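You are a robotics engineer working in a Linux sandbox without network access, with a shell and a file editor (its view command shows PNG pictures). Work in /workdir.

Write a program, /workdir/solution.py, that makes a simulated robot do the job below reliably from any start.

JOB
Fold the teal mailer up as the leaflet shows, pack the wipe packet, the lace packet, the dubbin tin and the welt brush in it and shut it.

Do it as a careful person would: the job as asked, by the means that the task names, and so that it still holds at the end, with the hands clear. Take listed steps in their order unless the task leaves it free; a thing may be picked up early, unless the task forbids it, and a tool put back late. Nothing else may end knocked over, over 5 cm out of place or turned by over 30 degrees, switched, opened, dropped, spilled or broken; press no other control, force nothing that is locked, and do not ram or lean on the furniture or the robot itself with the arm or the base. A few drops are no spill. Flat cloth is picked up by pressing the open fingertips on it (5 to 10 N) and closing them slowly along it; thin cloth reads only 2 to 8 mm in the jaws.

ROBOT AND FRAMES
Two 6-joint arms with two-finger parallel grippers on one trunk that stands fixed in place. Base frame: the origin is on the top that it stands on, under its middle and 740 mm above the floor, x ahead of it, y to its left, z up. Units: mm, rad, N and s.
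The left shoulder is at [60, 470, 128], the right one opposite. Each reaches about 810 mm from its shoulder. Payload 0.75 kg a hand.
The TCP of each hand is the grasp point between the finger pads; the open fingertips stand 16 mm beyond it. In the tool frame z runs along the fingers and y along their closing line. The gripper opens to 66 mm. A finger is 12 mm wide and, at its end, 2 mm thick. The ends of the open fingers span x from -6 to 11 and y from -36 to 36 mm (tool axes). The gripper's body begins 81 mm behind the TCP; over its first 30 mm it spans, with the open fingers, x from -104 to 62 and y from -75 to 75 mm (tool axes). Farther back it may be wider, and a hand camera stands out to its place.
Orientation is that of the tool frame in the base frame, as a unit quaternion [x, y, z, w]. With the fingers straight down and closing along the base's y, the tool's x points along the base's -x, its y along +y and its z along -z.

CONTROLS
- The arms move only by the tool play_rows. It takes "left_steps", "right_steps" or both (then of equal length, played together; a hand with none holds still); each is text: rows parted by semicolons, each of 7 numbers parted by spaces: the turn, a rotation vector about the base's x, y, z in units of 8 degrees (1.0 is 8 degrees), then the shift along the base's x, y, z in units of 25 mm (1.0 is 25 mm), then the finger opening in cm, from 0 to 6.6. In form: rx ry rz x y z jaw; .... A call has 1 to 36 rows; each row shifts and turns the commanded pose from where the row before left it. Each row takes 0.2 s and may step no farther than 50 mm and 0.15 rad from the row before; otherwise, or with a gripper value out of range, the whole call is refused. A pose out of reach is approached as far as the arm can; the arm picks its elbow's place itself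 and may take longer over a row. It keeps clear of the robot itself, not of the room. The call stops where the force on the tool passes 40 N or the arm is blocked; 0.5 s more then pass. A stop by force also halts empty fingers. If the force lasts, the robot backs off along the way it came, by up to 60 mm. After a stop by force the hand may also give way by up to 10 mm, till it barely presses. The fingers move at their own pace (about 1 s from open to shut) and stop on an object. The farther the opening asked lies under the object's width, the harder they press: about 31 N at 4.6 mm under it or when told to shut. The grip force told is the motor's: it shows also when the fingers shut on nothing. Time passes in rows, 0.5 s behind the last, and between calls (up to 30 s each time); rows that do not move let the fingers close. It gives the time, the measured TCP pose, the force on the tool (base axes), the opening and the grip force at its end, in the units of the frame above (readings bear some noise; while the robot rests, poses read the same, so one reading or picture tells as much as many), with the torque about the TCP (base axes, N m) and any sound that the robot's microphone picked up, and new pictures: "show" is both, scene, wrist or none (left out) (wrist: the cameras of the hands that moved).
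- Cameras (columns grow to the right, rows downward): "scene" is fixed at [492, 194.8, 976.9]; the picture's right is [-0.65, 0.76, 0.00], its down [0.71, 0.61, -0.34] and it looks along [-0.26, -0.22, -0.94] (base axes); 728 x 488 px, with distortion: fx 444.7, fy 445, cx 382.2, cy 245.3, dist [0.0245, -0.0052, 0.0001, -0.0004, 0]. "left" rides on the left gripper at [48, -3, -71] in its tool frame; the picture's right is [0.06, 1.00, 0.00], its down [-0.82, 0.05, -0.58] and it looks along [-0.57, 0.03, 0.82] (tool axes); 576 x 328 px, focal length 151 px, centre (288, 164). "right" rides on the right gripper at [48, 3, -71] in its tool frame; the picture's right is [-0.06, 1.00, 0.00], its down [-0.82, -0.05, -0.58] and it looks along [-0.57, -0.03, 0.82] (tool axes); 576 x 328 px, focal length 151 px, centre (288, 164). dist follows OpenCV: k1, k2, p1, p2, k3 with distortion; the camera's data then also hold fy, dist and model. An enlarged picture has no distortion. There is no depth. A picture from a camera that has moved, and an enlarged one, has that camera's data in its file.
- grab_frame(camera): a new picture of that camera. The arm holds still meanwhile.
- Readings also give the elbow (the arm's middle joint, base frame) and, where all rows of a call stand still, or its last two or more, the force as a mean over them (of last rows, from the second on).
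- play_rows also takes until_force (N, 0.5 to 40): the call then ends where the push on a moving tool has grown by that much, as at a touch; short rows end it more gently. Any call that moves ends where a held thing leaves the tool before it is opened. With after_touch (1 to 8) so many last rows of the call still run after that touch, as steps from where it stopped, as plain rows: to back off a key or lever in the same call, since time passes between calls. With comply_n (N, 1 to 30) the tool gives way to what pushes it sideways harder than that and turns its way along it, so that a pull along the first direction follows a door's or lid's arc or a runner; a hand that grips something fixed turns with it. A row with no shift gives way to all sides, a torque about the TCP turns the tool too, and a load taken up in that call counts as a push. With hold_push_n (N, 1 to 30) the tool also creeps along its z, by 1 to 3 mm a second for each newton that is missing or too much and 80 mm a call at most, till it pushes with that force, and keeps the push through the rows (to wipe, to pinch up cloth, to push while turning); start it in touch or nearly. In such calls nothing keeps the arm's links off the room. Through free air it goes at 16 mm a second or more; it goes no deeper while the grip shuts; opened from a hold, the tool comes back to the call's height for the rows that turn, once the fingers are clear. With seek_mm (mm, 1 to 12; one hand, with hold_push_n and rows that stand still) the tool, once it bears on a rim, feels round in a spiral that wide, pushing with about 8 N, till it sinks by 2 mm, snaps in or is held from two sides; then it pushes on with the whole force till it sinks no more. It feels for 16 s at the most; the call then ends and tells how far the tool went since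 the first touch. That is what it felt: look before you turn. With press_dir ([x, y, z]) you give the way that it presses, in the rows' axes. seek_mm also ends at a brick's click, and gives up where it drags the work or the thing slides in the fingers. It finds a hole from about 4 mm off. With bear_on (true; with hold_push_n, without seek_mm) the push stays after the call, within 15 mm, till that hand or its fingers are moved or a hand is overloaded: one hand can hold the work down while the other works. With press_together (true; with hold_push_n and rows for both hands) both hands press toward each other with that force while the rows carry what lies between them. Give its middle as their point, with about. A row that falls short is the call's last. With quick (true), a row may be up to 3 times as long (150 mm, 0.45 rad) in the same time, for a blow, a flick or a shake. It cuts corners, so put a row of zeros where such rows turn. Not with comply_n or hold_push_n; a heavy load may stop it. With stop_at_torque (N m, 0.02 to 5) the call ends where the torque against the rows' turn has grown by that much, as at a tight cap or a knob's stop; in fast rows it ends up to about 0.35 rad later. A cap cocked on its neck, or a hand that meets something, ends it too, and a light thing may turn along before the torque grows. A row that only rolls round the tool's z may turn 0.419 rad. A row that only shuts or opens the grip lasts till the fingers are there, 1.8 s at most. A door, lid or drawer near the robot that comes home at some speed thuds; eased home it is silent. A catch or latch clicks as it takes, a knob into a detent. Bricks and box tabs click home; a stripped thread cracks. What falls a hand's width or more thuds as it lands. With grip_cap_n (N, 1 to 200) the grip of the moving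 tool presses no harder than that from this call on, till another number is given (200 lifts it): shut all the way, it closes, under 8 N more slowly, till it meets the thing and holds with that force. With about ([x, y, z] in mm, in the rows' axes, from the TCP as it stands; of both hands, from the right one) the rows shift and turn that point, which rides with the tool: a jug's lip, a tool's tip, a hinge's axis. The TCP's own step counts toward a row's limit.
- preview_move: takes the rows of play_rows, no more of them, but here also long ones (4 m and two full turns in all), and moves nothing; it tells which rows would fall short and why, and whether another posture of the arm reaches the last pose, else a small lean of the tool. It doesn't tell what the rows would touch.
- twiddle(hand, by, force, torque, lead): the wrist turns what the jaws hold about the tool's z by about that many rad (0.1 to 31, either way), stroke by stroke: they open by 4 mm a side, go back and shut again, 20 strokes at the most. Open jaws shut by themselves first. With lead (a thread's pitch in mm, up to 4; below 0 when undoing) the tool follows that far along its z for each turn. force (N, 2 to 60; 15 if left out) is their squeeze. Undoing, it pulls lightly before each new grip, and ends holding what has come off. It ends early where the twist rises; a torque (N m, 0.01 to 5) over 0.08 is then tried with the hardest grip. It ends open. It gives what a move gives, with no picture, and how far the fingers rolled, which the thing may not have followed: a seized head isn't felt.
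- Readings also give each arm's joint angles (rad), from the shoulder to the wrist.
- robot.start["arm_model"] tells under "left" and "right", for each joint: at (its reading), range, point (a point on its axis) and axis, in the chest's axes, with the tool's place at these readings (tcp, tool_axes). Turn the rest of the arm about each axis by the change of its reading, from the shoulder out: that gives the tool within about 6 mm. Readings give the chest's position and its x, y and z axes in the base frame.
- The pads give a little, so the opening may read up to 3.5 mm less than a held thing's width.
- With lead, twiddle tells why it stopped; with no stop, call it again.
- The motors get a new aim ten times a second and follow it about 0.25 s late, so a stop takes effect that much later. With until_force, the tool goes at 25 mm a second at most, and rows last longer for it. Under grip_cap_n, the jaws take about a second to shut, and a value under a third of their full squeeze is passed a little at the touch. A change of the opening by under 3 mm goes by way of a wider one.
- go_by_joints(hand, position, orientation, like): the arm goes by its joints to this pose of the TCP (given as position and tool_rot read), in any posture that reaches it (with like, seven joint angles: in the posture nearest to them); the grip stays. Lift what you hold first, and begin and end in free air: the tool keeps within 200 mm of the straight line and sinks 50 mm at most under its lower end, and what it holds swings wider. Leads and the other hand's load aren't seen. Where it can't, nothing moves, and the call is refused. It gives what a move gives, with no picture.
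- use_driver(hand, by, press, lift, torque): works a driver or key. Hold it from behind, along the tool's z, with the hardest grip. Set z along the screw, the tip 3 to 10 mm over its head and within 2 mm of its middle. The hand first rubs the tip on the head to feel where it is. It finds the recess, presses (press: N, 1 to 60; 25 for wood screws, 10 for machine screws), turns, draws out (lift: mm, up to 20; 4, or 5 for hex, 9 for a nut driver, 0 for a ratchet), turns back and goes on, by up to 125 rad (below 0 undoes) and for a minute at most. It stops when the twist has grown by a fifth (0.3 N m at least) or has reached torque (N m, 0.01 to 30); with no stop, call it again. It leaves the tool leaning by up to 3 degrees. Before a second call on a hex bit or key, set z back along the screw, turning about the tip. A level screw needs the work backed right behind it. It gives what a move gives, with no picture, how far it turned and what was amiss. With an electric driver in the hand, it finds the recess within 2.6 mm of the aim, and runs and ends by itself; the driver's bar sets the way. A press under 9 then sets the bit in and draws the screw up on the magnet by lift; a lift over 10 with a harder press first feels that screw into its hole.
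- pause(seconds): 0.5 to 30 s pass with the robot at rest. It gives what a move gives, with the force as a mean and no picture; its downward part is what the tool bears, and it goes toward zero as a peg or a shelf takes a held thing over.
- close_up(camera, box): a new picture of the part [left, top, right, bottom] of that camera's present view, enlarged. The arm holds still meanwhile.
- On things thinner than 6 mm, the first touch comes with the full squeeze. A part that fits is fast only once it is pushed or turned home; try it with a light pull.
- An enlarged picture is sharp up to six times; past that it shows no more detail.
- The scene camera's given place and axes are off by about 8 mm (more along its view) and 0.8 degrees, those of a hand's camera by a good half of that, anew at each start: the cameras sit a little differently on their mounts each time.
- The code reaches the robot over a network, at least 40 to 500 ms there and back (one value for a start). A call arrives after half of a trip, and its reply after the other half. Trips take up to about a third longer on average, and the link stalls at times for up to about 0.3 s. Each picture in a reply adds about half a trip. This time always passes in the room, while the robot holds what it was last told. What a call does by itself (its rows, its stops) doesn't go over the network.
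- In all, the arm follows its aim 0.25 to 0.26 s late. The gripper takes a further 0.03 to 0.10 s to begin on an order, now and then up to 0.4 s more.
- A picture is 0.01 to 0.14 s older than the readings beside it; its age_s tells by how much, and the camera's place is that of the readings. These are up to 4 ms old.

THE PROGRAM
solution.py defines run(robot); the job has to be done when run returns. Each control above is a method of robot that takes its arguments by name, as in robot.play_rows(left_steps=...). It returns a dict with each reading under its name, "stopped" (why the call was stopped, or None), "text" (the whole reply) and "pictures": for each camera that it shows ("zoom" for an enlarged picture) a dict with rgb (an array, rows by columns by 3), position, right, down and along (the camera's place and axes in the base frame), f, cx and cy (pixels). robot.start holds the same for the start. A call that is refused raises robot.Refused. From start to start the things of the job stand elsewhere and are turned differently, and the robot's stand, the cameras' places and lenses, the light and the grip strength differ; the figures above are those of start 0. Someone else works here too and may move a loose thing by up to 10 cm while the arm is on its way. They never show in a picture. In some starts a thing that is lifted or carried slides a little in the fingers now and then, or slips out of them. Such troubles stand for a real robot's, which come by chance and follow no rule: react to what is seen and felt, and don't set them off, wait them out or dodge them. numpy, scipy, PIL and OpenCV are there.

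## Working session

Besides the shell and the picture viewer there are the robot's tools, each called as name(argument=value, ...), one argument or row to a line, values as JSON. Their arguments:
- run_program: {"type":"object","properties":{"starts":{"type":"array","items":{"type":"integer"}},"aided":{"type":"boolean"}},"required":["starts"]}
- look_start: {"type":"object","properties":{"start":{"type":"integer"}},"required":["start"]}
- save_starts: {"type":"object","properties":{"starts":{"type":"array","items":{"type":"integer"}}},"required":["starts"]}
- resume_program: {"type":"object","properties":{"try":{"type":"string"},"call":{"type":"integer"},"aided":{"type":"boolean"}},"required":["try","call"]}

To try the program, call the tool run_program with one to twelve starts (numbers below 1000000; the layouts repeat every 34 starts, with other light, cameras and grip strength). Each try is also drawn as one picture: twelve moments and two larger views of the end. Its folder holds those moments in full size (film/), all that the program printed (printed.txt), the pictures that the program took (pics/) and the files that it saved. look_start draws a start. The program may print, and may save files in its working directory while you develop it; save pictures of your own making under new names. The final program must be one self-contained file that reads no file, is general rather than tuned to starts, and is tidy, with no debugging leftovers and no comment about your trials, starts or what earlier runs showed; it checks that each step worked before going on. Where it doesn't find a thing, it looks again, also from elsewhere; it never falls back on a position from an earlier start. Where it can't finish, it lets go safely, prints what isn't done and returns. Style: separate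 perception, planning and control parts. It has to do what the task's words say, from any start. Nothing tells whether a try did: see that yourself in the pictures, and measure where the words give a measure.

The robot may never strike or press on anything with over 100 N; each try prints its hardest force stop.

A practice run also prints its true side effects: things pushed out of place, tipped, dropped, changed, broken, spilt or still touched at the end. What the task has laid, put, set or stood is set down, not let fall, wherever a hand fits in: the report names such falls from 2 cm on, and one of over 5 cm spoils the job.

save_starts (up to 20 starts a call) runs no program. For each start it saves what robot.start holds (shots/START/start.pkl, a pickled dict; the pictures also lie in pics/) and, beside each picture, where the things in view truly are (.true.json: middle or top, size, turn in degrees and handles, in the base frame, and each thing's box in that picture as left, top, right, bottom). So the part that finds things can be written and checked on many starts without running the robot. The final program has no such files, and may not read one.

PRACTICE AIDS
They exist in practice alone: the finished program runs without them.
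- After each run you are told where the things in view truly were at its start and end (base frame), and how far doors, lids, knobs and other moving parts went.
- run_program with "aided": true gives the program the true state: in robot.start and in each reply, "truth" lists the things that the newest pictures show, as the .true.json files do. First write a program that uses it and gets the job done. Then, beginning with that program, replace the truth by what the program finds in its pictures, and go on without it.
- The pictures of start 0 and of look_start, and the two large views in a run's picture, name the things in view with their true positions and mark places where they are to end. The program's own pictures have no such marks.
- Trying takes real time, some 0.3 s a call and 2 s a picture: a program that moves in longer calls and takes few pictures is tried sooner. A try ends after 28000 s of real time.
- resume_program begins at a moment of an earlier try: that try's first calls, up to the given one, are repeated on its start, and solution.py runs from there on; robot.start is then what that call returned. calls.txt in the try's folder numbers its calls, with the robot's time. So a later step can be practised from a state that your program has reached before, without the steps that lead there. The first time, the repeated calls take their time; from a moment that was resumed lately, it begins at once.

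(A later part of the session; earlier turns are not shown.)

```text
truly, parts that move: teal mailer left outer wall turns from 90 (shut) to 0 (open) degrees: -0 at the start, -0 to 90 on the way, 89.5 at the end; teal mailer left wall top turns from 90 (shut) to 0 (open) degrees: 0 at the start, 0 to 88.4 on the way, 88.2 at the end; teal mailer left front ear turns from 90 (shut) to 0 (open) degrees: -0 at the start, -76.8 to 133.5 on the way, 89.5 at the end; teal mailer left inner wall turns from 90 (shut) to 0 (open) degrees: 0 at the start, 0 to 111.1 on the way, 91.2 at the end; teal mailer left back ear turns from 90 (shut) to 0 (open) degrees: 0 at the start, 0 to 92.6 on the way, 89.5 at the end; teal mailer front wall turns from 90 (shut) to 0 (open) degrees: 0 at the start, 0 to 161 on the way, 84.6 at the end; teal mailer right inner wall turns from 90 (shut) to 0 (open) degrees: 0 at the start, 0 to 110.5 on the way, 91 at the end; teal mailer right front ear turns from 90 (shut) to 0 (open) degrees: -0 at the start, -76.8 to 132 on the way, 89.5 at the end
The mailer is folded, packed and shut.

start 1030: the program ran to its end; ended at 905 s after 589 calls; force stops 0; side effects: none; picture: runs/076_start1030/film.png
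truly, at the start (base frame, mm): teal mailer middle [252.0, 74.0, 2.0], turned 118.0 degrees; wipe packet middle [199.0, 359.0, 9.0], turned -167.0 degrees; teal mailer inside top [249.0, 72.0, 3.0], turned 118.0 degrees; lace packet middle [312.0, 311.0, 9.0], turned 114.0 degrees; dubbin tin middle [325.0, -313.0, 9.0], turned -153.0 degrees; welt brush middle [164.0, -341.0, 10.0], turned 177.0 degrees; teal mailer left outer wall middle [313.0, -40.0, 2.0], turned to -0.0 degrees (shut 90.0, open 0.0); teal mailer left back ear middle [232.0, -75.0, 2.0], turned to 0.0 degrees (shut 90.0, open 0.0); teal mailer left wall top middle [329.0, -70.0, 2.0], turned to 0.0 degrees (shut 90.0, open 0.0); teal mailer left inner wall middle [345.0, -99.0, 2.0], turned to 0.0 degrees (shut 90.0, open 0.0); teal mailer right front ear middle [272.0, 222.0, 2.0], turned to -0.0 degrees (shut 90.0, open 0.0); teal mailer left front ear middle [387.0, 9.0, 2.0], turned to -0.0 degrees (shut 90.0, open 0.0); teal mailer left lid wing middle [147.0, -107.0, 2.0], turned to 0.0 degrees (shut 90.0, open 0.0); teal mailer back wall middle [173.0, 31.0, 2.0], turned to -0.0 degrees (shut 90.0, open 0.0); teal mailer front wall middle [331.0, 116.0, 2.0], turned to 0.0 degrees (shut 90.0, open 0.0); teal mailer right outer wall middle [191.0, 187.0, 2.0], turned to -0.0 degrees (shut 90.0, open 0.0)
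truly, at the end (base frame, mm): teal mailer middle [173.0, -4.0, 2.0], turned 81.0 degrees; wipe packet middle [164.0, -33.0, 12.0], turned 171.0 degrees; lace packet middle [173.0, 27.0, 12.0], turned 172.0 degrees; dubbin tin middle [164.0, -35.0, 29.0], turned -171.0 degrees; teal mailer left wall top middle [158.0, -98.0, 63.0], turned to 88.0 degrees (shut 90.0, open 0.0); teal mailer right wall top middle [188.0, 90.0, 63.0], turned to 88.2 degrees (shut 90.0, open 0.0); teal mailer left front ear middle [193.0, -104.0, 33.0], turned to 89.5 degrees (shut 90.0, open 0.0); teal mailer left outer wall middle [157.0, -101.0, 32.0], turned to 89.5 degrees (shut 90.0, open 0.0); teal mailer right outer wall middle [188.0, 93.0, 32.0], turned to 89.5 degrees (shut 90.0, open 0.0); teal mailer left inner wall middle [158.0, -94.0, 33.0], turned to 91.3 degrees (shut 90.0, open 0.0); teal mailer left lid wing middle [152.0, -89.0, 38.0], turned to 89.0 degrees (shut 90.0, open 0.0); teal mailer right back ear middle [152.0, 96.0, 33.0], turned to 89.5 degrees (shut 90.0, open 0.0); teal mailer right lid wing middle [179.0, 83.0, 38.0], turned to 89.0 degrees (shut 90.0, open 0.0); teal mailer right inner wall middle [187.0, 86.0, 33.0], turned to 91.2 degrees (shut 90.0, open 0.0); teal mailer right front ear middle [223.0, 84.0, 33.0], turned to 89.5 degrees (shut 90.0, open 0.0); teal mailer left back ear middle [122.0, -92.0, 33.0], turned to 89.5 degrees (shut 90.0, open 0.0)
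truly, parts that move: teal mailer left outer wall turns from 90 (shut) to 0 (open) degrees: -0 at the start, -0 to 90 on the way, 89.5 at the end; teal mailer left back ear turns from 90 (shut) to 0 (open) degrees: 0 at the start, 0 to 92.7 on the way, 89.5 at the end; teal mailer left wall top turns from 90 (shut) to 0 (open) degrees: 0 at the start, 0 to 88.2 on the way, 88 at the end; teal mailer left inner wall turns from 90 (shut) to 0 (open) degrees: 0 at the start, 0 to 110.9 on the way, 91.3 at the end; teal mailer right front ear turns from 90 (shut) to 0 (open) degrees: -0 at the start, -76.2 to 134.4 on the way, 89.5 at the end; teal mailer left front ear turns from 90 (shut) to 0 (open) degrees: -0 at the start, -76.2 to 132.3 on the way, 89.5 at the end; teal mailer left lid wing turns from 90 (shut) to 0 (open) degrees: 0 at the start, 0 to 93.8 on the way, 89 at the end; teal mailer back wall turns from 90 (shut) to 0 (open) degrees: -0 at the start, -0.3 to 91.1 on the way, 84.2 at the end
The mailer is folded, packed and shut.

start 1036: the program ran to its end; ended at 1037 s after 656 calls; force stops 0; side effects: none; picture: runs/076_start1036/film.png
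truly, at the start (base frame, mm): teal mailer middle [207.0, 59.0, 2.0], turned 118.0 degrees; wipe packet middle [160.0, 342.0, 9.0], turned -99.0 degrees; teal mailer inside top [203.0, 57.0, 3.0], turned 118.0 degrees; lace packet middle [214.0, 489.0, 9.0], turned -102.0 degrees; dubbin tin middle [289.0, -224.0, 9.0], turned -122.0 degrees; welt brush middle [97.0, -250.0, 10.0], turned -26.0 degrees; teal mailer left outer wall middle [268.0, -55.0, 2.0], turned to -0.0 degrees (shut 90.0, open 0.0); teal mailer left wall top middle [284.0, -85.0, 2.0], turned to 0.0 degrees (shut 90.0, open 0.0); teal mailer left front ear middle [342.0, -6.0, 2.0], turned to -0.0 degrees (shut 90.0, open 0.0); teal mailer left inner wall middle [300.0, -114.0, 2.0], turned to 0.0 degrees (shut 90.0, open 0.0); teal mailer left back ear middle [187.0, -90.0, 2.0], turned to 0.0 degrees (shut 90.0, open 0.0); teal mailer front wall middle [285.0, 101.0, 2.0], turned to 0.0 degrees (shut 90.0, open 0.0); teal mailer back wall middle [128.0, 16.0, 2.0], turned to -0.0 degrees (shut 90.0, open 0.0); teal mailer left lid wing middle [102.0, -122.0, 2.0], turned to 0.0 degrees (shut 90.0, open 0.0); teal mailer right front ear middle [227.0, 207.0, 2.0], turned to -0.0 degrees (shut 90.0, open 0.0); teal mailer lid middle [51.0, -26.0, 2.0], turned to -0.0 degrees (shut 90.0, open 0.0)
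truly, at the end (base frame, mm): teal mailer middle [169.0, 1.0, 2.0], turned 87.0 degrees; wipe packet middle [161.0, -31.0, 12.0], turned -4.0 degrees; lace packet middle [165.0, 30.0, 12.0], turned -4.0 degrees; dubbin tin middle [161.0, -31.0, 29.0], turned -140.0 degrees; teal mailer left wall top middle [164.0, -94.0, 63.0], turned to 87.7 degrees (shut 90.0, open 0.0); teal mailer right wall top middle [175.0, 96.0, 63.0], turned to 88.1 degrees (shut 90.0, open 0.0); teal mailer left front ear middle [199.0, -96.0, 33.0], turned to 89.5 degrees (shut 90.0, open 0.0); teal mailer left outer wall middle [164.0, -98.0, 32.0], turned to 89.5 degrees (shut 90.0, open 0.0); teal mailer right outer wall middle [175.0, 99.0, 32.0], turned to 89.5 degrees (shut 90.0, open 0.0); teal mailer right front ear middle [210.0, 94.0, 33.0], turned to 89.5 degrees (shut 90.0, open 0.0); teal mailer left inner wall middle [164.0, -91.0, 33.0], turned to 91.7 degrees (shut 90.0, open 0.0); teal mailer left lid wing middle [157.0, -86.0, 38.0], turned to 89.0 degrees (shut 90.0, open 0.0); teal mailer right lid wing middle [167.0, 88.0, 38.0], turned to 89.0 degrees (shut 90.0, open 0.0); teal mailer right inner wall middle [175.0, 92.0, 33.0], turned to 91.2 degrees (shut 90.0, open 0.0); teal mailer right back ear middle [139.0, 98.0, 33.0], turned to 89.5 degrees (shut 90.0, open 0.0); teal mailer left back ear middle [128.0, -92.0, 33.0], turned to 89.5 degrees (shut 90.0, open 0.0)
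truly, parts that move: teal mailer left outer wall turns from 90 (shut) to 0 (open) degrees: -0 at the start, -0.1 to 90.1 on the way, 89.5 at the end; teal mailer left wall top turns from 90 (shut) to 0 (open) degrees: 0 at the start, 0 to 88.3 on the way, 87.7 at the end; teal mailer left front ear turns from 90 (shut) to 0 (open) degrees: -0 at the start, -77 to 143.9 on the way, 89.5 at the end; teal mailer left inner wall turns from 90 (shut) to 0 (open) degrees: 0 at the start, 0 to 111.3 on the way, 91.7 at the end; teal mailer left back ear turns from 90 (shut) to 0 (open) degrees: 0 at the start, 0 to 93.2 on the way, 89.5 at the end; teal mailer front wall turns from 90 (shut) to 0 (open) degrees: 0 at the start, 0 to 161 on the way, 85 at the end; teal mailer back wall turns from 90 (shut) to 0 (open) degrees: -0 at the start, -0.3 to 91.9 on the way, 84.2 at the end; teal mailer left lid wing turns from 90 (shut) to 0 (open) degrees: 0 at the start, -1.2 to 91.7 on the way, 89 at the end
The mailer is folded, packed and shut.

start 1037: the program ran to its end; ended at 1112 s after 622 calls; force stops 0; side effects: none; picture: runs/076_start1037/film.png
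truly, at the start (base frame, mm): teal mailer middle [236.0, 59.0, 2.0], turned 102.0 degrees; wipe packet middle [43.0, 274.0, 9.0], turned 119.0 degrees; teal mailer inside top [233.0, 58.0, 3.0], turned 102.0 degrees; lace packet middle [353.0, 397.0, 9.0], turned -63.0 degrees; dubbin tin middle [162.0, -173.0, 9.0], turned -124.0 degrees; welt brush middle [122.0, -273.0, 10.0], turned -153.0 degrees; teal mailer left front ear middle [348.0, -41.0, 2.0], turned to -0.0 degrees (shut 90.0, open 0.0); teal mailer left outer wall middle [264.0, -67.0, 2.0], turned to -0.0 degrees (shut 90.0, open 0.0); teal mailer front wall middle [324.0, 78.0, 2.0], turned to 0.0 degrees (shut 90.0, open 0.0); teal mailer left wall top middle [271.0, -100.0, 2.0], turned to 0.0 degrees (shut 90.0, open 0.0); teal mailer left inner wall middle [278.0, -132.0, 2.0], turned to 0.0 degrees (shut 90.0, open 0.0); teal mailer left back ear middle [176.0, -78.0, 2.0], turned to 0.0 degrees (shut 90.0, open 0.0); teal mailer back wall middle [149.0, 40.0, 2.0], turned to -0.0 degrees (shut 90.0, open 0.0); teal mailer right front ear middle [297.0, 196.0, 2.0], turned to -0.0 degrees (shut 90.0, open 0.0); teal mailer right outer wall middle [209.0, 185.0, 2.0], turned to -0.0 degrees (shut 90.0, open 0.0); teal mailer right inner wall middle [195.0, 251.0, 2.0], turned to 0.0 degrees (shut 90.0, open 0.0)
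truly, at the end (base frame, mm): teal mailer middle [175.0, 1.0, 2.0], turned 82.0 degrees; teal mailer inside top [171.0, 2.0, 3.0], turned 82.0 degrees; lace packet middle [172.0, 32.0, 12.0], turned -8.0 degrees; teal mailer left wall top middle [163.0, -93.0, 63.0], turned to 88.7 degrees (shut 90.0, open 0.0); teal mailer right wall top middle [188.0, 96.0, 63.0], turned to 89.1 degrees (shut 90.0, open 0.0); teal mailer left front ear middle [197.0, -98.0, 33.0], turned to 89.5 degrees (shut 90.0, open 0.0); teal mailer left outer wall middle [162.0, -96.0, 32.0], turned to 89.5 degrees (shut 90.0, open 0.0); teal mailer right outer wall middle [189.0, 99.0, 32.0], turned to 89.5 degrees (shut 90.0, open 0.0); teal mailer right lid wing middle [180.0, 89.0, 39.0], turned to 88.9 degrees (shut 90.0, open 0.0); teal mailer right back ear middle [153.0, 101.0, 33.0], turned to 89.5 degrees (shut 90.0, open 0.0); teal mailer left inner wall middle [163.0, -89.0, 33.0], turned to 90.6 degrees (shut 90.0, open 0.0); teal mailer left lid wing middle [157.0, -84.0, 39.0], turned to 88.9 degrees (shut 90.0, open 0.0); teal mailer right inner wall middle [188.0, 92.0, 33.0], turned to 90.2 degrees (shut 90.0, open 0.0); teal mailer right front ear middle [223.0, 91.0, 33.0], turned to 89.5 degrees (shut 90.0, open 0.0); teal mailer left back ear middle [127.0, -88.0, 33.0], turned to 89.5 degrees (shut 90.0, open 0.0); teal mailer lid middle [168.0, 2.0, 61.0], turned to 96.8 degrees (shut 90.0, open 0.0)
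truly, parts that move: teal mailer left front ear turns from 90 (shut) to 0 (open) degrees: -0 at the start, -77 to 133.2 on the way, 89.5 at the end; teal mailer left outer wall turns from 90 (shut) to 0 (open) degrees: -0 at the start, -0 to 90 on the way, 89.5 at the end; teal mailer front wall turns from 90 (shut) to 0 (open) degrees: 0 at the start, 0 to 161 on the way, 85.9 at the end; teal mailer left wall top turns from 90 (shut) to 0 (open) degrees: 0 at the start, 0 to 89 on the way, 88.7 at the end; teal mailer left inner wall turns from 90 (shut) to 0 (open) degrees: 0 at the start, 0 to 110.4 on the way, 90.6 at the end; teal mailer left back ear turns from 90 (shut) to 0 (open) degrees: 0 at the start, 0 to 92.5 on the way, 89.5 at the end; teal mailer back wall turns from 90 (shut) to 0 (open) degrees: -0 at the start, -0.3 to 90.8 on the way, 84.3 at the end; teal mailer right front ear turns from 90 (shut) to 0 (open) degrees: -0 at the start, -77 to 133 on the way, 89.5 at the end
make room: stopped in row 8 (right hand): the held thing left the tool; the commanded pose is now the measured one
The mailer is folded, packed and shut.

start 1045: the program ran to its end; ended at 390 s after 244 calls; force stops 0; side effects: none; picture: runs/076_start1045/film.png
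truly, at the start (base frame, mm): teal mailer middle [159.0, 8.0, 2.0], turned 85.0 degrees; wipe packet middle [18.0, 321.0, 9.0], turned 59.0 degrees; teal mailer inside top [155.0, 8.0, 3.0], turned 85.0 degrees; lace packet middle [296.0, 229.0, 9.0], turned 95.0 degrees; dubbin tin middle [111.0, -315.0, 9.0], turned 145.0 degrees; welt brush middle [277.0, -338.0, 10.0], turned 0.0 degrees; teal mailer right front ear middle [256.0, 121.0, 2.0], turned to -0.0 degrees (shut 90.0, open 0.0); teal mailer left front ear middle [237.0, -120.0, 2.0], turned to -0.0 degrees (shut 90.0, open 0.0); teal mailer front wall middle [247.0, 0.0, 2.0], turned to 0.0 degrees (shut 90.0, open 0.0); teal mailer right outer wall middle [169.0, 136.0, 2.0], turned to -0.0 degrees (shut 90.0, open 0.0); teal mailer right wall top middle [172.0, 170.0, 2.0], turned to 0.0 degrees (shut 90.0, open 0.0); teal mailer right inner wall middle [174.0, 203.0, 2.0], turned to 0.0 degrees (shut 90.0, open 0.0); teal mailer left outer wall middle [148.0, -121.0, 2.0], turned to -0.0 degrees (shut 90.0, open 0.0); teal mailer left wall top middle [145.0, -155.0, 2.0], turned to 0.0 degrees (shut 90.0, open 0.0); teal mailer left inner wall middle [143.0, -188.0, 2.0], turned to 0.0 degrees (shut 90.0, open 0.0); teal mailer right back ear middle [80.0, 135.0, 2.0], turned to 0.0 degrees (shut 90.0, open 0.0)
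truly, at the end (base frame, mm): teal mailer middle [205.0, -12.0, 2.0], turned 99.0 degrees; wipe packet middle [18.0, 321.0, 9.0], turned 59.0 degrees; teal mailer inside top [201.0, -12.0, 3.0], turned 99.0 degrees; lace packet middle [305.0, 321.0, 9.0], turned 180.0 degrees; dubbin tin middle [111.0, -315.0, 9.0], turned 145.0 degrees; welt brush middle [277.0, -338.0, 10.0], turned 0.0 degrees; teal mailer left inner wall middle [235.0, -206.0, 2.0], turned to 0.3 degrees (shut 90.0, open 0.0); teal mailer left wall top middle [230.0, -173.0, 2.0], turned to 0.6 degrees (shut 90.0, open 0.0); teal mailer right inner wall middle [176.0, 182.0, 2.0], turned to -0.0 degrees (shut 90.0, open 0.0); teal mailer right front ear middle [265.0, 114.0, 29.0], turned to -36.4 degrees (shut 90.0, open 0.0); teal mailer right wall top middle [181.0, 149.0, 2.0], turned to 0.1 degrees (shut 90.0, open 0.0); teal mailer left outer wall middle [225.0, -139.0, 2.0], turned to 0.2 degrees (shut 90.0, open 0.0); teal mailer left front ear middle [299.0, -115.0, 29.0], turned to -36.4 degrees (shut 90.0, open 0.0); teal mailer left back ear middle [132.0, -119.0, 28.0], turned to 89.4 degrees (shut 90.0, open 0.0); teal mailer right outer wall middle [186.0, 116.0, 2.0], turned to 0.1 degrees (shut 90.0, open 0.0); teal mailer right back ear middle [104.0, 70.0, 28.0], turned to 88.9 degrees (shut 90.0, open 0.0)
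truly, parts that move: teal mailer right front ear turns from 90 (shut) to 0 (open) degrees: -0 at the start, -75.7 to -0 on the way, -36.4 at the end; teal mailer left front ear turns from 90 (shut) to 0 (open) degrees: -0 at the start, -75.7 to -0 on the way, -36.4 at the end; teal mailer front wall turns from 90 (shut) to 0 (open) degrees: 0 at the start, 0 to 160.7 on the way, 84.5 at the end; teal mailer right outer wall turns from 90 (shut) to 0 (open) degrees: -0 at the start, -0 to 0.2 on the way, 0.1 at the end; teal mailer right wall top turns from 90 (shut) to 0 (open) degrees: 0 at the start, 0 to 0.3 on the way, 0.1 at the end; teal mailer right inner wall turns from 90 (shut) to 0 (open) degrees: 0 at the start, 0 to 0 on the way, -0 at the end; teal mailer left outer wall turns from 90 (shut) to 0 (open) degrees: -0 at the start, -0.1 to 2.8 on the way, 0.2 at the end; teal mailer left wall top turns from 90 (shut) to 0 (open) degrees: 0 at the start, 0 to 0.7 on the way, 0.6 at the end
fold the left front ear: the left hand cannot reach [223.  68.  58.]
fold the left front ear: the left hand cannot reach [219.  72.  59.]
fold the left front ear: the left hand cannot reach [215.  76.  59.]
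fold the left front ear: the left hand cannot reach [209.  81.  59.]
Not done: fold the left front ear; fold the right front ear; crease the left side; raise the back wall and roll the left side in; crease the right side; roll the right side in; pack the wipe packet; pack the lace packet; pack the dubbin tin; pack the welt brush; fold the tuck flap; fold the wings in; shut the lid

start 1050: the program ran to its end; ended at 986 s after 644 calls; force stops 0; side effects: none; picture: runs/076_start1050/film.png
truly, at the start (base frame, mm): teal mailer middle [271.0, -25.0, 2.0], turned 67.0 degrees; wipe packet middle [193.0, 244.0, 9.0], turned -153.0 degrees; teal mailer inside top [267.0, -24.0, 3.0], turned 67.0 degrees; lace packet middle [270.0, 376.0, 9.0], turned -27.0 degrees; dubbin tin middle [49.0, -204.0, 9.0], turned -74.0 degrees; welt brush middle [191.0, -307.0, 10.0], turned -14.0 degrees; teal mailer left front ear middle [305.0, -171.0, 2.0], turned to -0.0 degrees (shut 90.0, open 0.0); teal mailer front wall middle [353.0, -60.0, 2.0], turned to 0.0 degrees (shut 90.0, open 0.0); teal mailer right inner wall middle [347.0, 155.0, 2.0], turned to 0.0 degrees (shut 90.0, open 0.0); teal mailer right wall top middle [334.0, 125.0, 2.0], turned to 0.0 degrees (shut 90.0, open 0.0); teal mailer right outer wall middle [321.0, 94.0, 2.0], turned to -0.0 degrees (shut 90.0, open 0.0); teal mailer left outer wall middle [220.0, -144.0, 2.0], turned to -0.0 degrees (shut 90.0, open 0.0); teal mailer right back ear middle [237.0, 121.0, 2.0], turned to 0.0 degrees (shut 90.0, open 0.0); teal mailer left wall top middle [207.0, -175.0, 2.0], turned to 0.0 degrees (shut 90.0, open 0.0); teal mailer left inner wall middle [194.0, -206.0, 2.0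], turned to 0.0 degrees (shut 90.0, open 0.0); teal mailer right front ear middle [399.0, 52.0, 2.0], turned to -0.0 degrees (shut 90.0, open 0.0)
truly, at the end (base frame, mm): teal mailer middle [176.0, 0.0, 2.0], turned 85.0 degrees; wipe packet middle [172.0, -31.0, 12.0], turned 175.0 degrees; lace packet middle [176.0, 30.0, 12.0], turned -4.0 degrees; teal mailer right wall top middle [185.0, 95.0, 63.0], turned to 88.1 degrees (shut 90.0, open 0.0); teal mailer left wall top middle [168.0, -95.0, 63.0], turned to 88.0 degrees (shut 90.0, open 0.0); teal mailer left front ear middle [203.0, -98.0, 33.0], turned to 89.5 degrees (shut 90.0, open 0.0); teal mailer right outer wall middle [185.0, 98.0, 32.0], turned to 89.5 degrees (shut 90.0, open 0.0); teal mailer left outer wall middle [168.0, -98.0, 32.0], turned to 89.5 degrees (shut 90.0, open 0.0); teal mailer right lid wing middle [178.0, 87.0, 41.0], turned to 88.9 degrees (shut 90.0, open 0.0); teal mailer right front ear middle [220.0, 91.0, 33.0], turned to 89.5 degrees (shut 90.0, open 0.0); teal mailer left lid wing middle [163.0, -87.0, 41.0], turned to 88.9 degrees (shut 90.0, open 0.0); teal mailer right inner wall middle [184.0, 91.0, 33.0], turned to 91.2 degrees (shut 90.0, open 0.0); teal mailer right back ear middle [149.0, 98.0, 33.0], turned to 89.5 degrees (shut 90.0, open 0.0); teal mailer left inner wall middle [168.0, -91.0, 33.0], turned to 91.3 degrees (shut 90.0, open 0.0); teal mailer left back ear middle [132.0, -92.0, 33.0], turned to 89.5 degrees (shut 90.0, open 0.0); teal mailer lid middle [169.0, 0.0, 64.0], turned to 94.3 degrees (shut 90.0, open 0.0)
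truly, parts that move: teal mailer left front ear turns from 90 (shut) to 0 (open) degrees: -0 at the start, -76.7 to 144.2 on the way, 89.5 at the end; teal mailer front wall turns from 90 (shut) to 0 (open) degrees: 0 at the start, 0 to 160.9 on the way, 85.3 at the end; teal mailer right inner wall turns from 90 (shut) to 0 (open) degrees: 0 at the start, 0 to 109.3 on the way, 91.2 at the end; teal mailer right wall top turns from 90 (shut) to 0 (open) degrees: 0 at the start, 0 to 91.5 on the way, 88.1 at the end; teal mailer right outer wall turns from 90 (shut) to 0 (open) degrees: -0 at the start, -0 to 90 on the way, 89.5 at the end; teal mailer left outer wall turns from 90 (shut) to 0 (open) degrees: -0 at the start, -0.1 to 90 on the way, 89.5 at the end; teal mailer right back ear turns from 90 (shut) to 0 (open) degrees: 0 at the start, 0 to 89.8 on the way, 89.5 at the end; teal mailer left wall top turns from 90 (shut) to 0 (open) degrees: 0 at the start, 0 to 88.3 on the way, 88 at the end
The mailer is folded, packed and shut.

start 1051: the program ran to its end; ended at 919 s after 640 calls; force stops 0; side effects: none; picture: runs/076_start1051/film.png
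truly, at the start (base frame, mm): teal mailer middle [232.0, 52.0, 2.0], turned 77.0 degrees; wipe packet middle [196.0, 391.0, 9.0], turned -129.0 degrees; teal mailer inside top [228.0, 53.0, 3.0], turned 77.0 degrees; lace packet middle [307.0, 376.0, 9.0], turned 51.0 degrees; dubbin tin middle [240.0, -291.0, 9.0], turned 13.0 degrees; welt brush middle [123.0, -341.0, 10.0], turned 153.0 degrees; teal mailer left front ear middle [290.0, -86.0, 2.0], turned to -0.0 degrees (shut 90.0, open 0.0); teal mailer front wall middle [319.0, 32.0, 2.0], turned to 0.0 degrees (shut 90.0, open 0.0); teal mailer right front ear middle [346.0, 150.0, 2.0], turned to -0.0 degrees (shut 90.0, open 0.0); teal mailer right inner wall middle [277.0, 243.0, 2.0], turned to 0.0 degrees (shut 90.0, open 0.0); teal mailer right wall top middle [269.0, 211.0, 2.0], turned to 0.0 degrees (shut 90.0, open 0.0); teal mailer left outer wall middle [203.0, -73.0, 2.0], turned to -0.0 degrees (shut 90.0, open 0.0); teal mailer right outer wall middle [262.0, 178.0, 2.0], turned to -0.0 degrees (shut 90.0, open 0.0); teal mailer left wall top middle [195.0, -106.0, 2.0], turned to 0.0 degrees (shut 90.0, open 0.0); teal mailer left inner wall middle [187.0, -139.0, 2.0], turned to 0.0 degrees (shut 90.0, open 0.0); teal mailer right back ear middle [174.0, 190.0, 2.0], turned to 0.0 degrees (shut 90.0, open 0.0)
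truly, at the end (base frame, mm): teal mailer middle [165.0, -2.0, 2.0], turned 84.0 degrees; wipe packet middle [159.0, -34.0, 12.0], turned 174.0 degrees; lace packet middle [164.0, 27.0, 12.0], turned -6.0 degrees; dubbin tin middle [159.0, -34.0, 29.0], turned -8.0 degrees; teal mailer left wall top middle [155.0, -97.0, 63.0], turned to 88.0 degrees (shut 90.0, open 0.0); teal mailer right wall top middle [176.0, 92.0, 63.0], turned to 88.4 degrees (shut 90.0, open 0.0); teal mailer left front ear middle [190.0, -101.0, 33.0], turned to 89.5 degrees (shut 90.0, open 0.0); teal mailer left outer wall middle [155.0, -100.0, 32.0], turned to 89.5 degrees (shut 90.0, open 0.0); teal mailer right outer wall middle [176.0, 96.0, 32.0], turned to 89.5 degrees (shut 90.0, open 0.0); teal mailer right lid wing middle [169.0, 85.0, 40.0], turned to 88.9 degrees (shut 90.0, open 0.0); teal mailer left lid wing middle [149.0, -89.0, 40.0], turned to 88.9 degrees (shut 90.0, open 0.0); teal mailer right front ear middle [211.0, 88.0, 33.0], turned to 89.5 degrees (shut 90.0, open 0.0); teal mailer left inner wall middle [155.0, -93.0, 33.0], turned to 91.4 degrees (shut 90.0, open 0.0); teal mailer right inner wall middle [176.0, 88.0, 33.0], turned to 91.0 degrees (shut 90.0, open 0.0); teal mailer right back ear middle [140.0, 96.0, 33.0], turned to 89.5 degrees (shut 90.0, open 0.0); teal mailer left back ear middle [119.0, -93.0, 33.0], turned to 89.5 degrees (shut 90.0, open 0.0)
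truly, parts that move: teal mailer left front ear turns from 90 (shut) to 0 (open) degrees: -0 at the start, -76.1 to 131 on the way, 89.5 at the end; teal mailer front wall turns from 90 (shut) to 0 (open) degrees: 0 at the start, 0 to 160.8 on the way, 84.4 at the end; teal mailer right front ear turns from 90 (shut) to 0 (open) degrees: -0 at the start, -76.1 to 135.7 on the way, 89.5 at the end; teal mailer right inner wall turns from 90 (shut) to 0 (open) degrees: 0 at the start, 0 to 107.8 on the way, 91 at the end; teal mailer right wall top turns from 90 (shut) to 0 (open) degrees: 0 at the start, 0 to 97.7 on the way, 88.4 at the end; teal mailer left outer wall turns from 90 (shut) to 0 (open) degrees: -0 at the start, -0 to 90 on the way, 89.5 at the end; teal mailer right outer wall turns from 90 (shut) to 0 (open) degrees: -0 at the start, -0 to 90.3 on the way, 89.5 at the end; teal mailer left wall top turns from 90 (shut) to 0 (open) degrees: 0 at the start, 0 to 88.3 on the way, 88 at the end
The mailer is folded, packed and shut.

start 1020: the program ran to its end; ended at 988 s after 615 calls; force stops 0; side effects: none; picture: runs/076_start1020/film.png
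truly, at the start (base frame, mm): teal mailer middle [184.0, -3.0, 2.0], turned 117.0 degrees; wipe packet middle [172.0, 371.0, 9.0], turned -140.0 degrees; teal mailer inside top [180.0, -5.0, 3.0], turned 117.0 degrees; lace packet middle [269.0, 247.0, 9.0], turned -138.0 degrees; dubbin tin middle [244.0, -330.0, 9.0], turned -134.0 degrees; welt brush middle [137.0, -298.0, 10.0], turned -66.0 degrees; teal mailer front wall middle [263.0, 38.0, 2.0], turned to 0.0 degrees (shut 90.0, open 0.0); teal mailer right front ear middle [207.0, 145.0, 2.0], turned to -0.0 degrees (shut 90.0, open 0.0); teal mailer left front ear middle [318.0, -71.0, 2.0], turned to -0.0 degrees (shut 90.0, open 0.0); teal mailer left inner wall middle [273.0, -178.0, 2.0], turned to 0.0 degrees (shut 90.0, open 0.0); teal mailer left wall top middle [258.0, -148.0, 2.0], turned to 0.0 degrees (shut 90.0, open 0.0); teal mailer left outer wall middle [243.0, -118.0, 2.0], turned to -0.0 degrees (shut 90.0, open 0.0); teal mailer right outer wall middle [125.0, 112.0, 2.0], turned to -0.0 degrees (shut 90.0, open 0.0); teal mailer right wall top middle [110.0, 142.0, 2.0], turned to 0.0 degrees (shut 90.0, open 0.0); teal mailer left back ear middle [161.0, -151.0, 2.0], turned to 0.0 degrees (shut 90.0, open 0.0); teal mailer right inner wall middle [94.0, 171.0, 2.0], turned to 0.0 degrees (shut 90.0, open 0.0)
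truly, at the end (base frame, mm): teal mailer middle [175.0, 3.0, 2.0], turned 85.0 degrees; wipe packet middle [167.0, -28.0, 12.0], turned 175.0 degrees; lace packet middle [174.0, 32.0, 12.0], turned 175.0 degrees; teal mailer right wall top middle [184.0, 98.0, 63.0], turned to 89.0 degrees (shut 90.0, open 0.0); teal mailer left wall top middle [167.0, -92.0, 63.0], turned to 88.7 degrees (shut 90.0, open 0.0); teal mailer left front ear middle [202.0, -95.0, 33.0], turned to 89.5 degrees (shut 90.0, open 0.0); teal mailer left outer wall middle [166.0, -95.0, 32.0], turned to 89.5 degrees (shut 90.0, open 0.0); teal mailer right outer wall middle [184.0, 101.0, 32.0], turned to 89.5 degrees (shut 90.0, open 0.0); teal mailer right lid wing middle [177.0, 90.0, 40.0], turned to 88.9 degrees (shut 90.0, open 0.0); teal mailer left lid wing middle [161.0, -84.0, 40.0], turned to 88.9 degrees (shut 90.0, open 0.0); teal mailer left inner wall middle [167.0, -88.0, 33.0], turned to 90.6 degrees (shut 90.0, open 0.0); teal mailer right back ear middle [148.0, 101.0, 33.0], turned to 89.5 degrees (shut 90.0, open 0.0); teal mailer right inner wall middle [184.0, 94.0, 33.0], turned to 90.4 degrees (shut 90.0, open 0.0); teal mailer right front ear middle [219.0, 94.0, 33.0], turned to 89.5 degrees (shut 90.0, open 0.0); teal mailer left back ear middle [131.0, -89.0, 33.0], turned to 89.5 degrees (shut 90.0, open 0.0); teal mailer lid middle [168.0, 3.0, 63.0], turned to 95.4 degrees (shut 90.0, open 0.0)
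truly, parts that move: teal mailer front wall turns from 90 (shut) to 0 (open) degrees: 0 at the start, 0 to 161.1 on the way, 85.6 at the end; teal mailer right front ear turns from 90 (shut) to 0 (open) degrees: -0 at the start, -77.2 to 131.3 on the way, 89.5 at the end; teal mailer left front ear turns from 90 (shut) to 0 (open) degrees: -0 at the start, -77.2 to 150.2 on the way, 89.5 at the end; teal mailer left inner wall turns from 90 (shut) to 0 (open) degrees: 0 at the start, 0 to 110.8 on the way, 90.6 at the end; teal mailer left wall top turns from 90 (shut) to 0 (open) degrees: 0 at the start, 0 to 88.9 on the way, 88.7 at the end; teal mailer left outer wall turns from 90 (shut) to 0 (open) degrees: -0 at the start, -0 to 90 on the way, 89.5 at the end; teal mailer right outer wall turns from 90 (shut) to 0 (open) degrees: -0 at the start, -0.1 to 90.2 on the way, 89.5 at the end; teal mailer right wall top turns from 90 (shut) to 0 (open) degrees: 0 at the start, 0 to 97.2 on the way, 89 at the end
The mailer is folded, packed and shut.

start 1023: the program ran to its end; ended at 1123 s after 614 calls; force stops 0; side effects: none; picture: runs/076_start1023/film.png
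truly, at the start (base frame, mm): teal mailer middle [362.0, 10.0, 2.0], turned 106.0 degrees; wipe packet middle [382.0, 429.0, 9.0], turned 127.0 degrees; teal mailer inside top [358.0, 9.0, 3.0], turned 106.0 degrees; lace packet middle [366.0, 320.0, 9.0], turned 166.0 degrees; dubbin tin middle [418.0, -331.0, 9.0], turned 132.0 degrees; welt brush middle [201.0, -234.0, 10.0], turned -21.0 degrees; teal mailer right inner wall middle [307.0, 198.0, 2.0], turned to 0.0 degrees (shut 90.0, open 0.0); teal mailer left back ear middle [312.0, -131.0, 2.0], turned to 0.0 degrees (shut 90.0, open 0.0); teal mailer right wall top middle [316.0, 166.0, 2.0], turned to 0.0 degrees (shut 90.0, open 0.0); teal mailer left lid wing middle [222.0, -145.0, 2.0], turned to 0.0 degrees (shut 90.0, open 0.0); teal mailer back wall middle [276.0, -15.0, 2.0], turned to -0.0 degrees (shut 90.0, open 0.0); teal mailer right outer wall middle [326.0, 134.0, 2.0], turned to -0.0 degrees (shut 90.0, open 0.0); teal mailer lid middle [192.0, -40.0, 2.0], turned to -0.0 degrees (shut 90.0, open 0.0); teal mailer right front ear middle [413.0, 151.0, 2.0], turned to -0.0 degrees (shut 90.0, open 0.0); teal mailer left outer wall middle [398.0, -114.0, 2.0], turned to -0.0 degrees (shut 90.0, open 0.0); teal mailer left wall top middle [408.0, -146.0, 2.0], turned to 0.0 degrees (shut 90.0, open 0.0)
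truly, at the end (base frame, mm): teal mailer middle [175.0, 6.0, 2.0], turned 84.0 degrees; wipe packet middle [168.0, -22.0, 12.0], turned 175.0 degrees; lace packet middle [172.0, 39.0, 12.0], turned 175.0 degrees; teal mailer right wall top middle [185.0, 101.0, 63.0], turned to 89.4 degrees (shut 90.0, open 0.0); teal mailer left wall top middle [165.0, -88.0, 63.0], turned to 89.3 degrees (shut 90.0, open 0.0); teal mailer right outer wall middle [185.0, 104.0, 32.0], turned to 89.5 degrees (shut 90.0, open 0.0); teal mailer right lid wing middle [177.0, 94.0, 40.0], turned to 88.9 degrees (shut 90.0, open 0.0); teal mailer right back ear middle [149.0, 105.0, 33.0], turned to 89.5 degrees (shut 90.0, open 0.0); teal mailer right inner wall middle [184.0, 97.0, 33.0], turned to 89.9 degrees (shut 90.0, open 0.0); teal mailer left front ear middle [200.0, -92.0, 33.0], turned to 89.5 degrees (shut 90.0, open 0.0); teal mailer right front ear middle [220.0, 97.0, 33.0], turned to 89.5 degrees (shut 90.0, open 0.0); teal mailer left outer wall middle [165.0, -92.0, 32.0], turned to 89.5 degrees (shut 90.0, open 0.0); teal mailer left lid wing middle [160.0, -80.0, 40.0], turned to 88.9 degrees (shut 90.0, open 0.0); teal mailer left inner wall middle [166.0, -85.0, 33.0], turned to 90.0 degrees (shut 90.0, open 0.0); teal mailer left back ear middle [130.0, -85.0, 33.0], turned to 89.5 degrees (shut 90.0, open 0.0); teal mailer lid middle [167.0, 7.0, 63.0], turned to 95.2 degrees (shut 90.0, open 0.0)
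truly, parts that move: teal mailer right inner wall turns from 90 (shut) to 0 (open) degrees: 0 at the start, 0 to 104.2 on the way, 89.9 at the end; teal mailer left back ear turns from 90 (shut) to 0 (open) degrees: 0 at the start, 0 to 93.6 on the way, 89.5 at the end; teal mailer right wall top turns from 90 (shut) to 0 (open) degrees: 0 at the start, 0 to 93.3 on the way, 89.4 at the end; teal mailer left lid wing turns from 90 (shut) to 0 (open) degrees: 0 at the start, -0.3 to 94.1 on the way, 88.9 at the end; teal mailer back wall turns from 90 (shut) to 0 (open) degrees: -0 at the start, -0.3 to 91.9 on the way, 84.3 at the end; teal mailer right outer wall turns from 90 (shut) to 0 (open) degrees: -0 at the start, -0 to 90.4 on the way, 89.5 at the end; teal mailer lid turns from 90 (shut) to 0 (open) degrees: -0 at the start, -0.9 to 95.2 on the way, 95.2 at the end; teal mailer right front ear turns from 90 (shut) to 0 (open) degrees: -0 at the start, -76.3 to 129.1 on the way, 89.5 at the end
The mailer is folded, packed and shut.

start 1032: the program ran to its end; ended at 1030 s after 599 calls; force stops 0; side effects: none; picture: runs/076_start1032/film.png
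truly, at the start (base frame, mm): teal mailer middle [253.0, -50.0, 2.0], turned 64.0 degrees; wipe packet middle [199.0, 360.0, 9.0], turned -97.0 degrees; teal mailer inside top [250.0, -48.0, 3.0], turned 64.0 degrees; lace packet middle [78.0, 279.0, 9.0], turned 0.0 degrees; dubbin tin middle [356.0, -284.0, 9.0], turned -79.0 degrees; welt brush middle [214.0, -352.0, 10.0], turned -110.0 degrees; teal mailer left front ear middle [279.0, -197.0, 2.0], turned to -0.0 degrees (shut 90.0, open 0.0); teal mailer front wall middle [333.0, -89.0, 2.0], turned to 0.0 degrees (shut 90.0, open 0.0); teal mailer right inner wall middle [339.0, 126.0, 2.0], turned to 0.0 degrees (shut 90.0, open 0.0); teal mailer right wall top middle [325.0, 96.0, 2.0], turned to 0.0 degrees (shut 90.0, open 0.0); teal mailer right outer wall middle [310.0, 66.0, 2.0], turned to -0.0 degrees (shut 90.0, open 0.0); teal mailer left outer wall middle [196.0, -166.0, 2.0], turned to -0.0 degrees (shut 90.0, open 0.0); teal mailer left wall top middle [182.0, -196.0, 2.0], turned to 0.0 degrees (shut 90.0, open 0.0); teal mailer right back ear middle [227.0, 98.0, 2.0], turned to 0.0 degrees (shut 90.0, open 0.0); teal mailer left inner wall middle [167.0, -226.0, 2.0], turned to 0.0 degrees (shut 90.0, open 0.0); teal mailer right front ear middle [386.0, 20.0, 2.0], turned to -0.0 degrees (shut 90.0, open 0.0)
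truly, at the end (base frame, mm): teal mailer middle [169.0, -3.0, 2.0], turned 84.0 degrees; wipe packet middle [165.0, -35.0, 12.0], turned -7.0 degrees; teal mailer inside top [165.0, -3.0, 3.0], turned 84.0 degrees; teal mailer right wall top middle [179.0, 91.0, 63.0], turned to 88.7 degrees (shut 90.0, open 0.0); teal mailer left wall top middle [158.0, -98.0, 63.0], turned to 88.4 degrees (shut 90.0, open 0.0); teal mailer left front ear middle [192.0, -102.0, 32.0], turned to 89.5 degrees (shut 90.0, open 0.0); teal mailer right outer wall middle [180.0, 95.0, 32.0], turned to 89.5 degrees (shut 90.0, open 0.0); teal mailer left outer wall middle [158.0, -101.0, 32.0], turned to 89.5 degrees (shut 90.0, open 0.0); teal mailer right lid wing middle [172.0, 84.0, 40.0], turned to 88.9 degrees (shut 90.0, open 0.0); teal mailer right front ear middle [214.0, 87.0, 32.0], turned to 89.5 degrees (shut 90.0, open 0.0); teal mailer right inner wall middle [179.0, 88.0, 33.0], turned to 90.6 degrees (shut 90.0, open 0.0); teal mailer left lid wing middle [152.0, -89.0, 40.0], turned to 88.9 degrees (shut 90.0, open 0.0); teal mailer right back ear middle [144.0, 95.0, 33.0], turned to 89.5 degrees (shut 90.0, open 0.0); teal mailer left inner wall middle [158.0, -94.0, 33.0], turned to 91.0 degrees (shut 90.0, open 0.0); teal mailer left back ear middle [122.0, -94.0, 33.0], turned to 89.5 degrees (shut 90.0, open 0.0); teal mailer lid middle [161.0, -2.0, 63.0], turned to 95.3 degrees (shut 90.0, open 0.0)
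truly, parts that move: teal mailer left front ear turns from 90 (shut) to 0 (open) degrees: -0 at the start, -77.9 to 140 on the way, 89.5 at the end; teal mailer front wall turns from 90 (shut) to 0 (open) degrees: 0 at the start, 0 to 161.2 on the way, 86.6 at the end; teal mailer right inner wall turns from 90 (shut) to 0 (open) degrees: 0 at the start, 0 to 110 on the way, 90.6 at the end; teal mailer right wall top turns from 90 (shut) to 0 (open) degrees: 0 at the start, 0 to 95 on the way, 88.7 at the end; teal mailer right outer wall turns from 90 (shut) to 0 (open) degrees: -0 at the start, -0 to 90.2 on the way, 89.5 at the end; teal mailer left outer wall turns from 90 (shut) to 0 (open) degrees: -0 at the start, -0 to 90.1 on the way, 89.5 at the end; teal mailer left wall top turns from 90 (shut) to 0 (open) degrees: 0 at the start, 0 to 88.6 on the way, 88.4 at the end; teal mailer right back ear turns from 90 (shut) to 0 (open) degrees: 0 at the start, 0 to 90 on the way, 89.5 at the end
The mailer is folded, packed and shut.
```

```bash
cd /workdir && cp solution.py old/solution_076.py && ls runs/076_start1045 && cat runs/076_start1045/printed.txt && tail -75 runs/076_start1045/calls.txt | cut -c1-170
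```

```text
calls.txt
film
film.png
pics
printed.txt
solution.py
fold the left front ear: the left hand cannot reach [223.  68.  58.]
fold the left front ear: the left hand cannot reach [219.  72.  59.]
fold the left front ear: the left hand cannot reach [215.  76.  59.]
fold the left front ear: the left hand cannot reach [209.  81.  59.]
Not done: fold the left front ear; fold the right front ear; crease the left side; raise the back wall and roll the left side in; crease the right side; roll the right side in; pack the wipe packet; pack the lace packet; pack the dubbin tin; pack the welt brush; fold the tuck flap; fold the wings in; shut the lid
170 275.9 s play_rows
171 276.8 s play_rows
172 284.7 s play_rows
173 286.2 s play_rows
174 289.2 s play_rows
175 290.8 s play_rows
176 293.4 s play_rows
177 293.5 s close_up
178 293.8 s close_up
179 294.1 s close_up
180 295.0 s close_up
181 295.3 s close_up
182 295.5 s close_up
183 300.0 s play_rows
184 300.8 s play_rows
185 301.7 s play_rows
186 302.6 s play_rows
187 304.7 s play_rows
188 305.8 s play_rows
189 308.0 s play_rows
190 309.5 s play_rows
191 310.6 s play_rows
192 312.7 s play_rows
193 314.2 s play_rows
194 315.3 s play_rows
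195 318.6 s play_rows
196 318.8 s close_up
197 319.1 s close_up
198 319.3 s close_up
199 323.8 s play_rows
200 324.6 s play_rows
201 325.5 s play_rows
202 326.5 s play_rows
203 327.4 s play_rows
204 329.3 s play_rows
205 330.4 s play_rows
206 332.7 s play_rows
207 334.2 s play_rows
208 335.2 s play_rows
209 337.4 s play_rows
210 338.9 s play_rows
211 340.0 s play_rows
212 343.1 s play_rows
213 343.3 s close_up
214 343.6 s close_up
215 343.8 s close_up
216 348.1 s play_rows
217 348.9 s play_rows
218 349.8 s play_rows
219 350.7 s play_rows
220 351.8 s play_rows
221 353.9 s play_rows
222 355.0 s play_rows
223 357.2 s play_rows
224 358.7 s play_rows
225 359.8 s play_rows
226 361.9 s play_rows
227 363.4 s play_rows
228 364.5 s play_rows
229 367.8 s play_rows
230 367.9 s close_up
231 368.2 s close_up
232 368.5 s close_up
233 372.9 s play_rows
234 373.8 s play_rows
235 374.6 s play_rows
236 376.5 s play_rows
237 377.6 s play_rows
238 379.7 s play_rows
239 381.2 s play_rows
240 382.3 s play_rows
241 384.4 s play_rows
242 385.9 s play_rows
243 387.0 s play_rows
244 390.1 s play_rows
```

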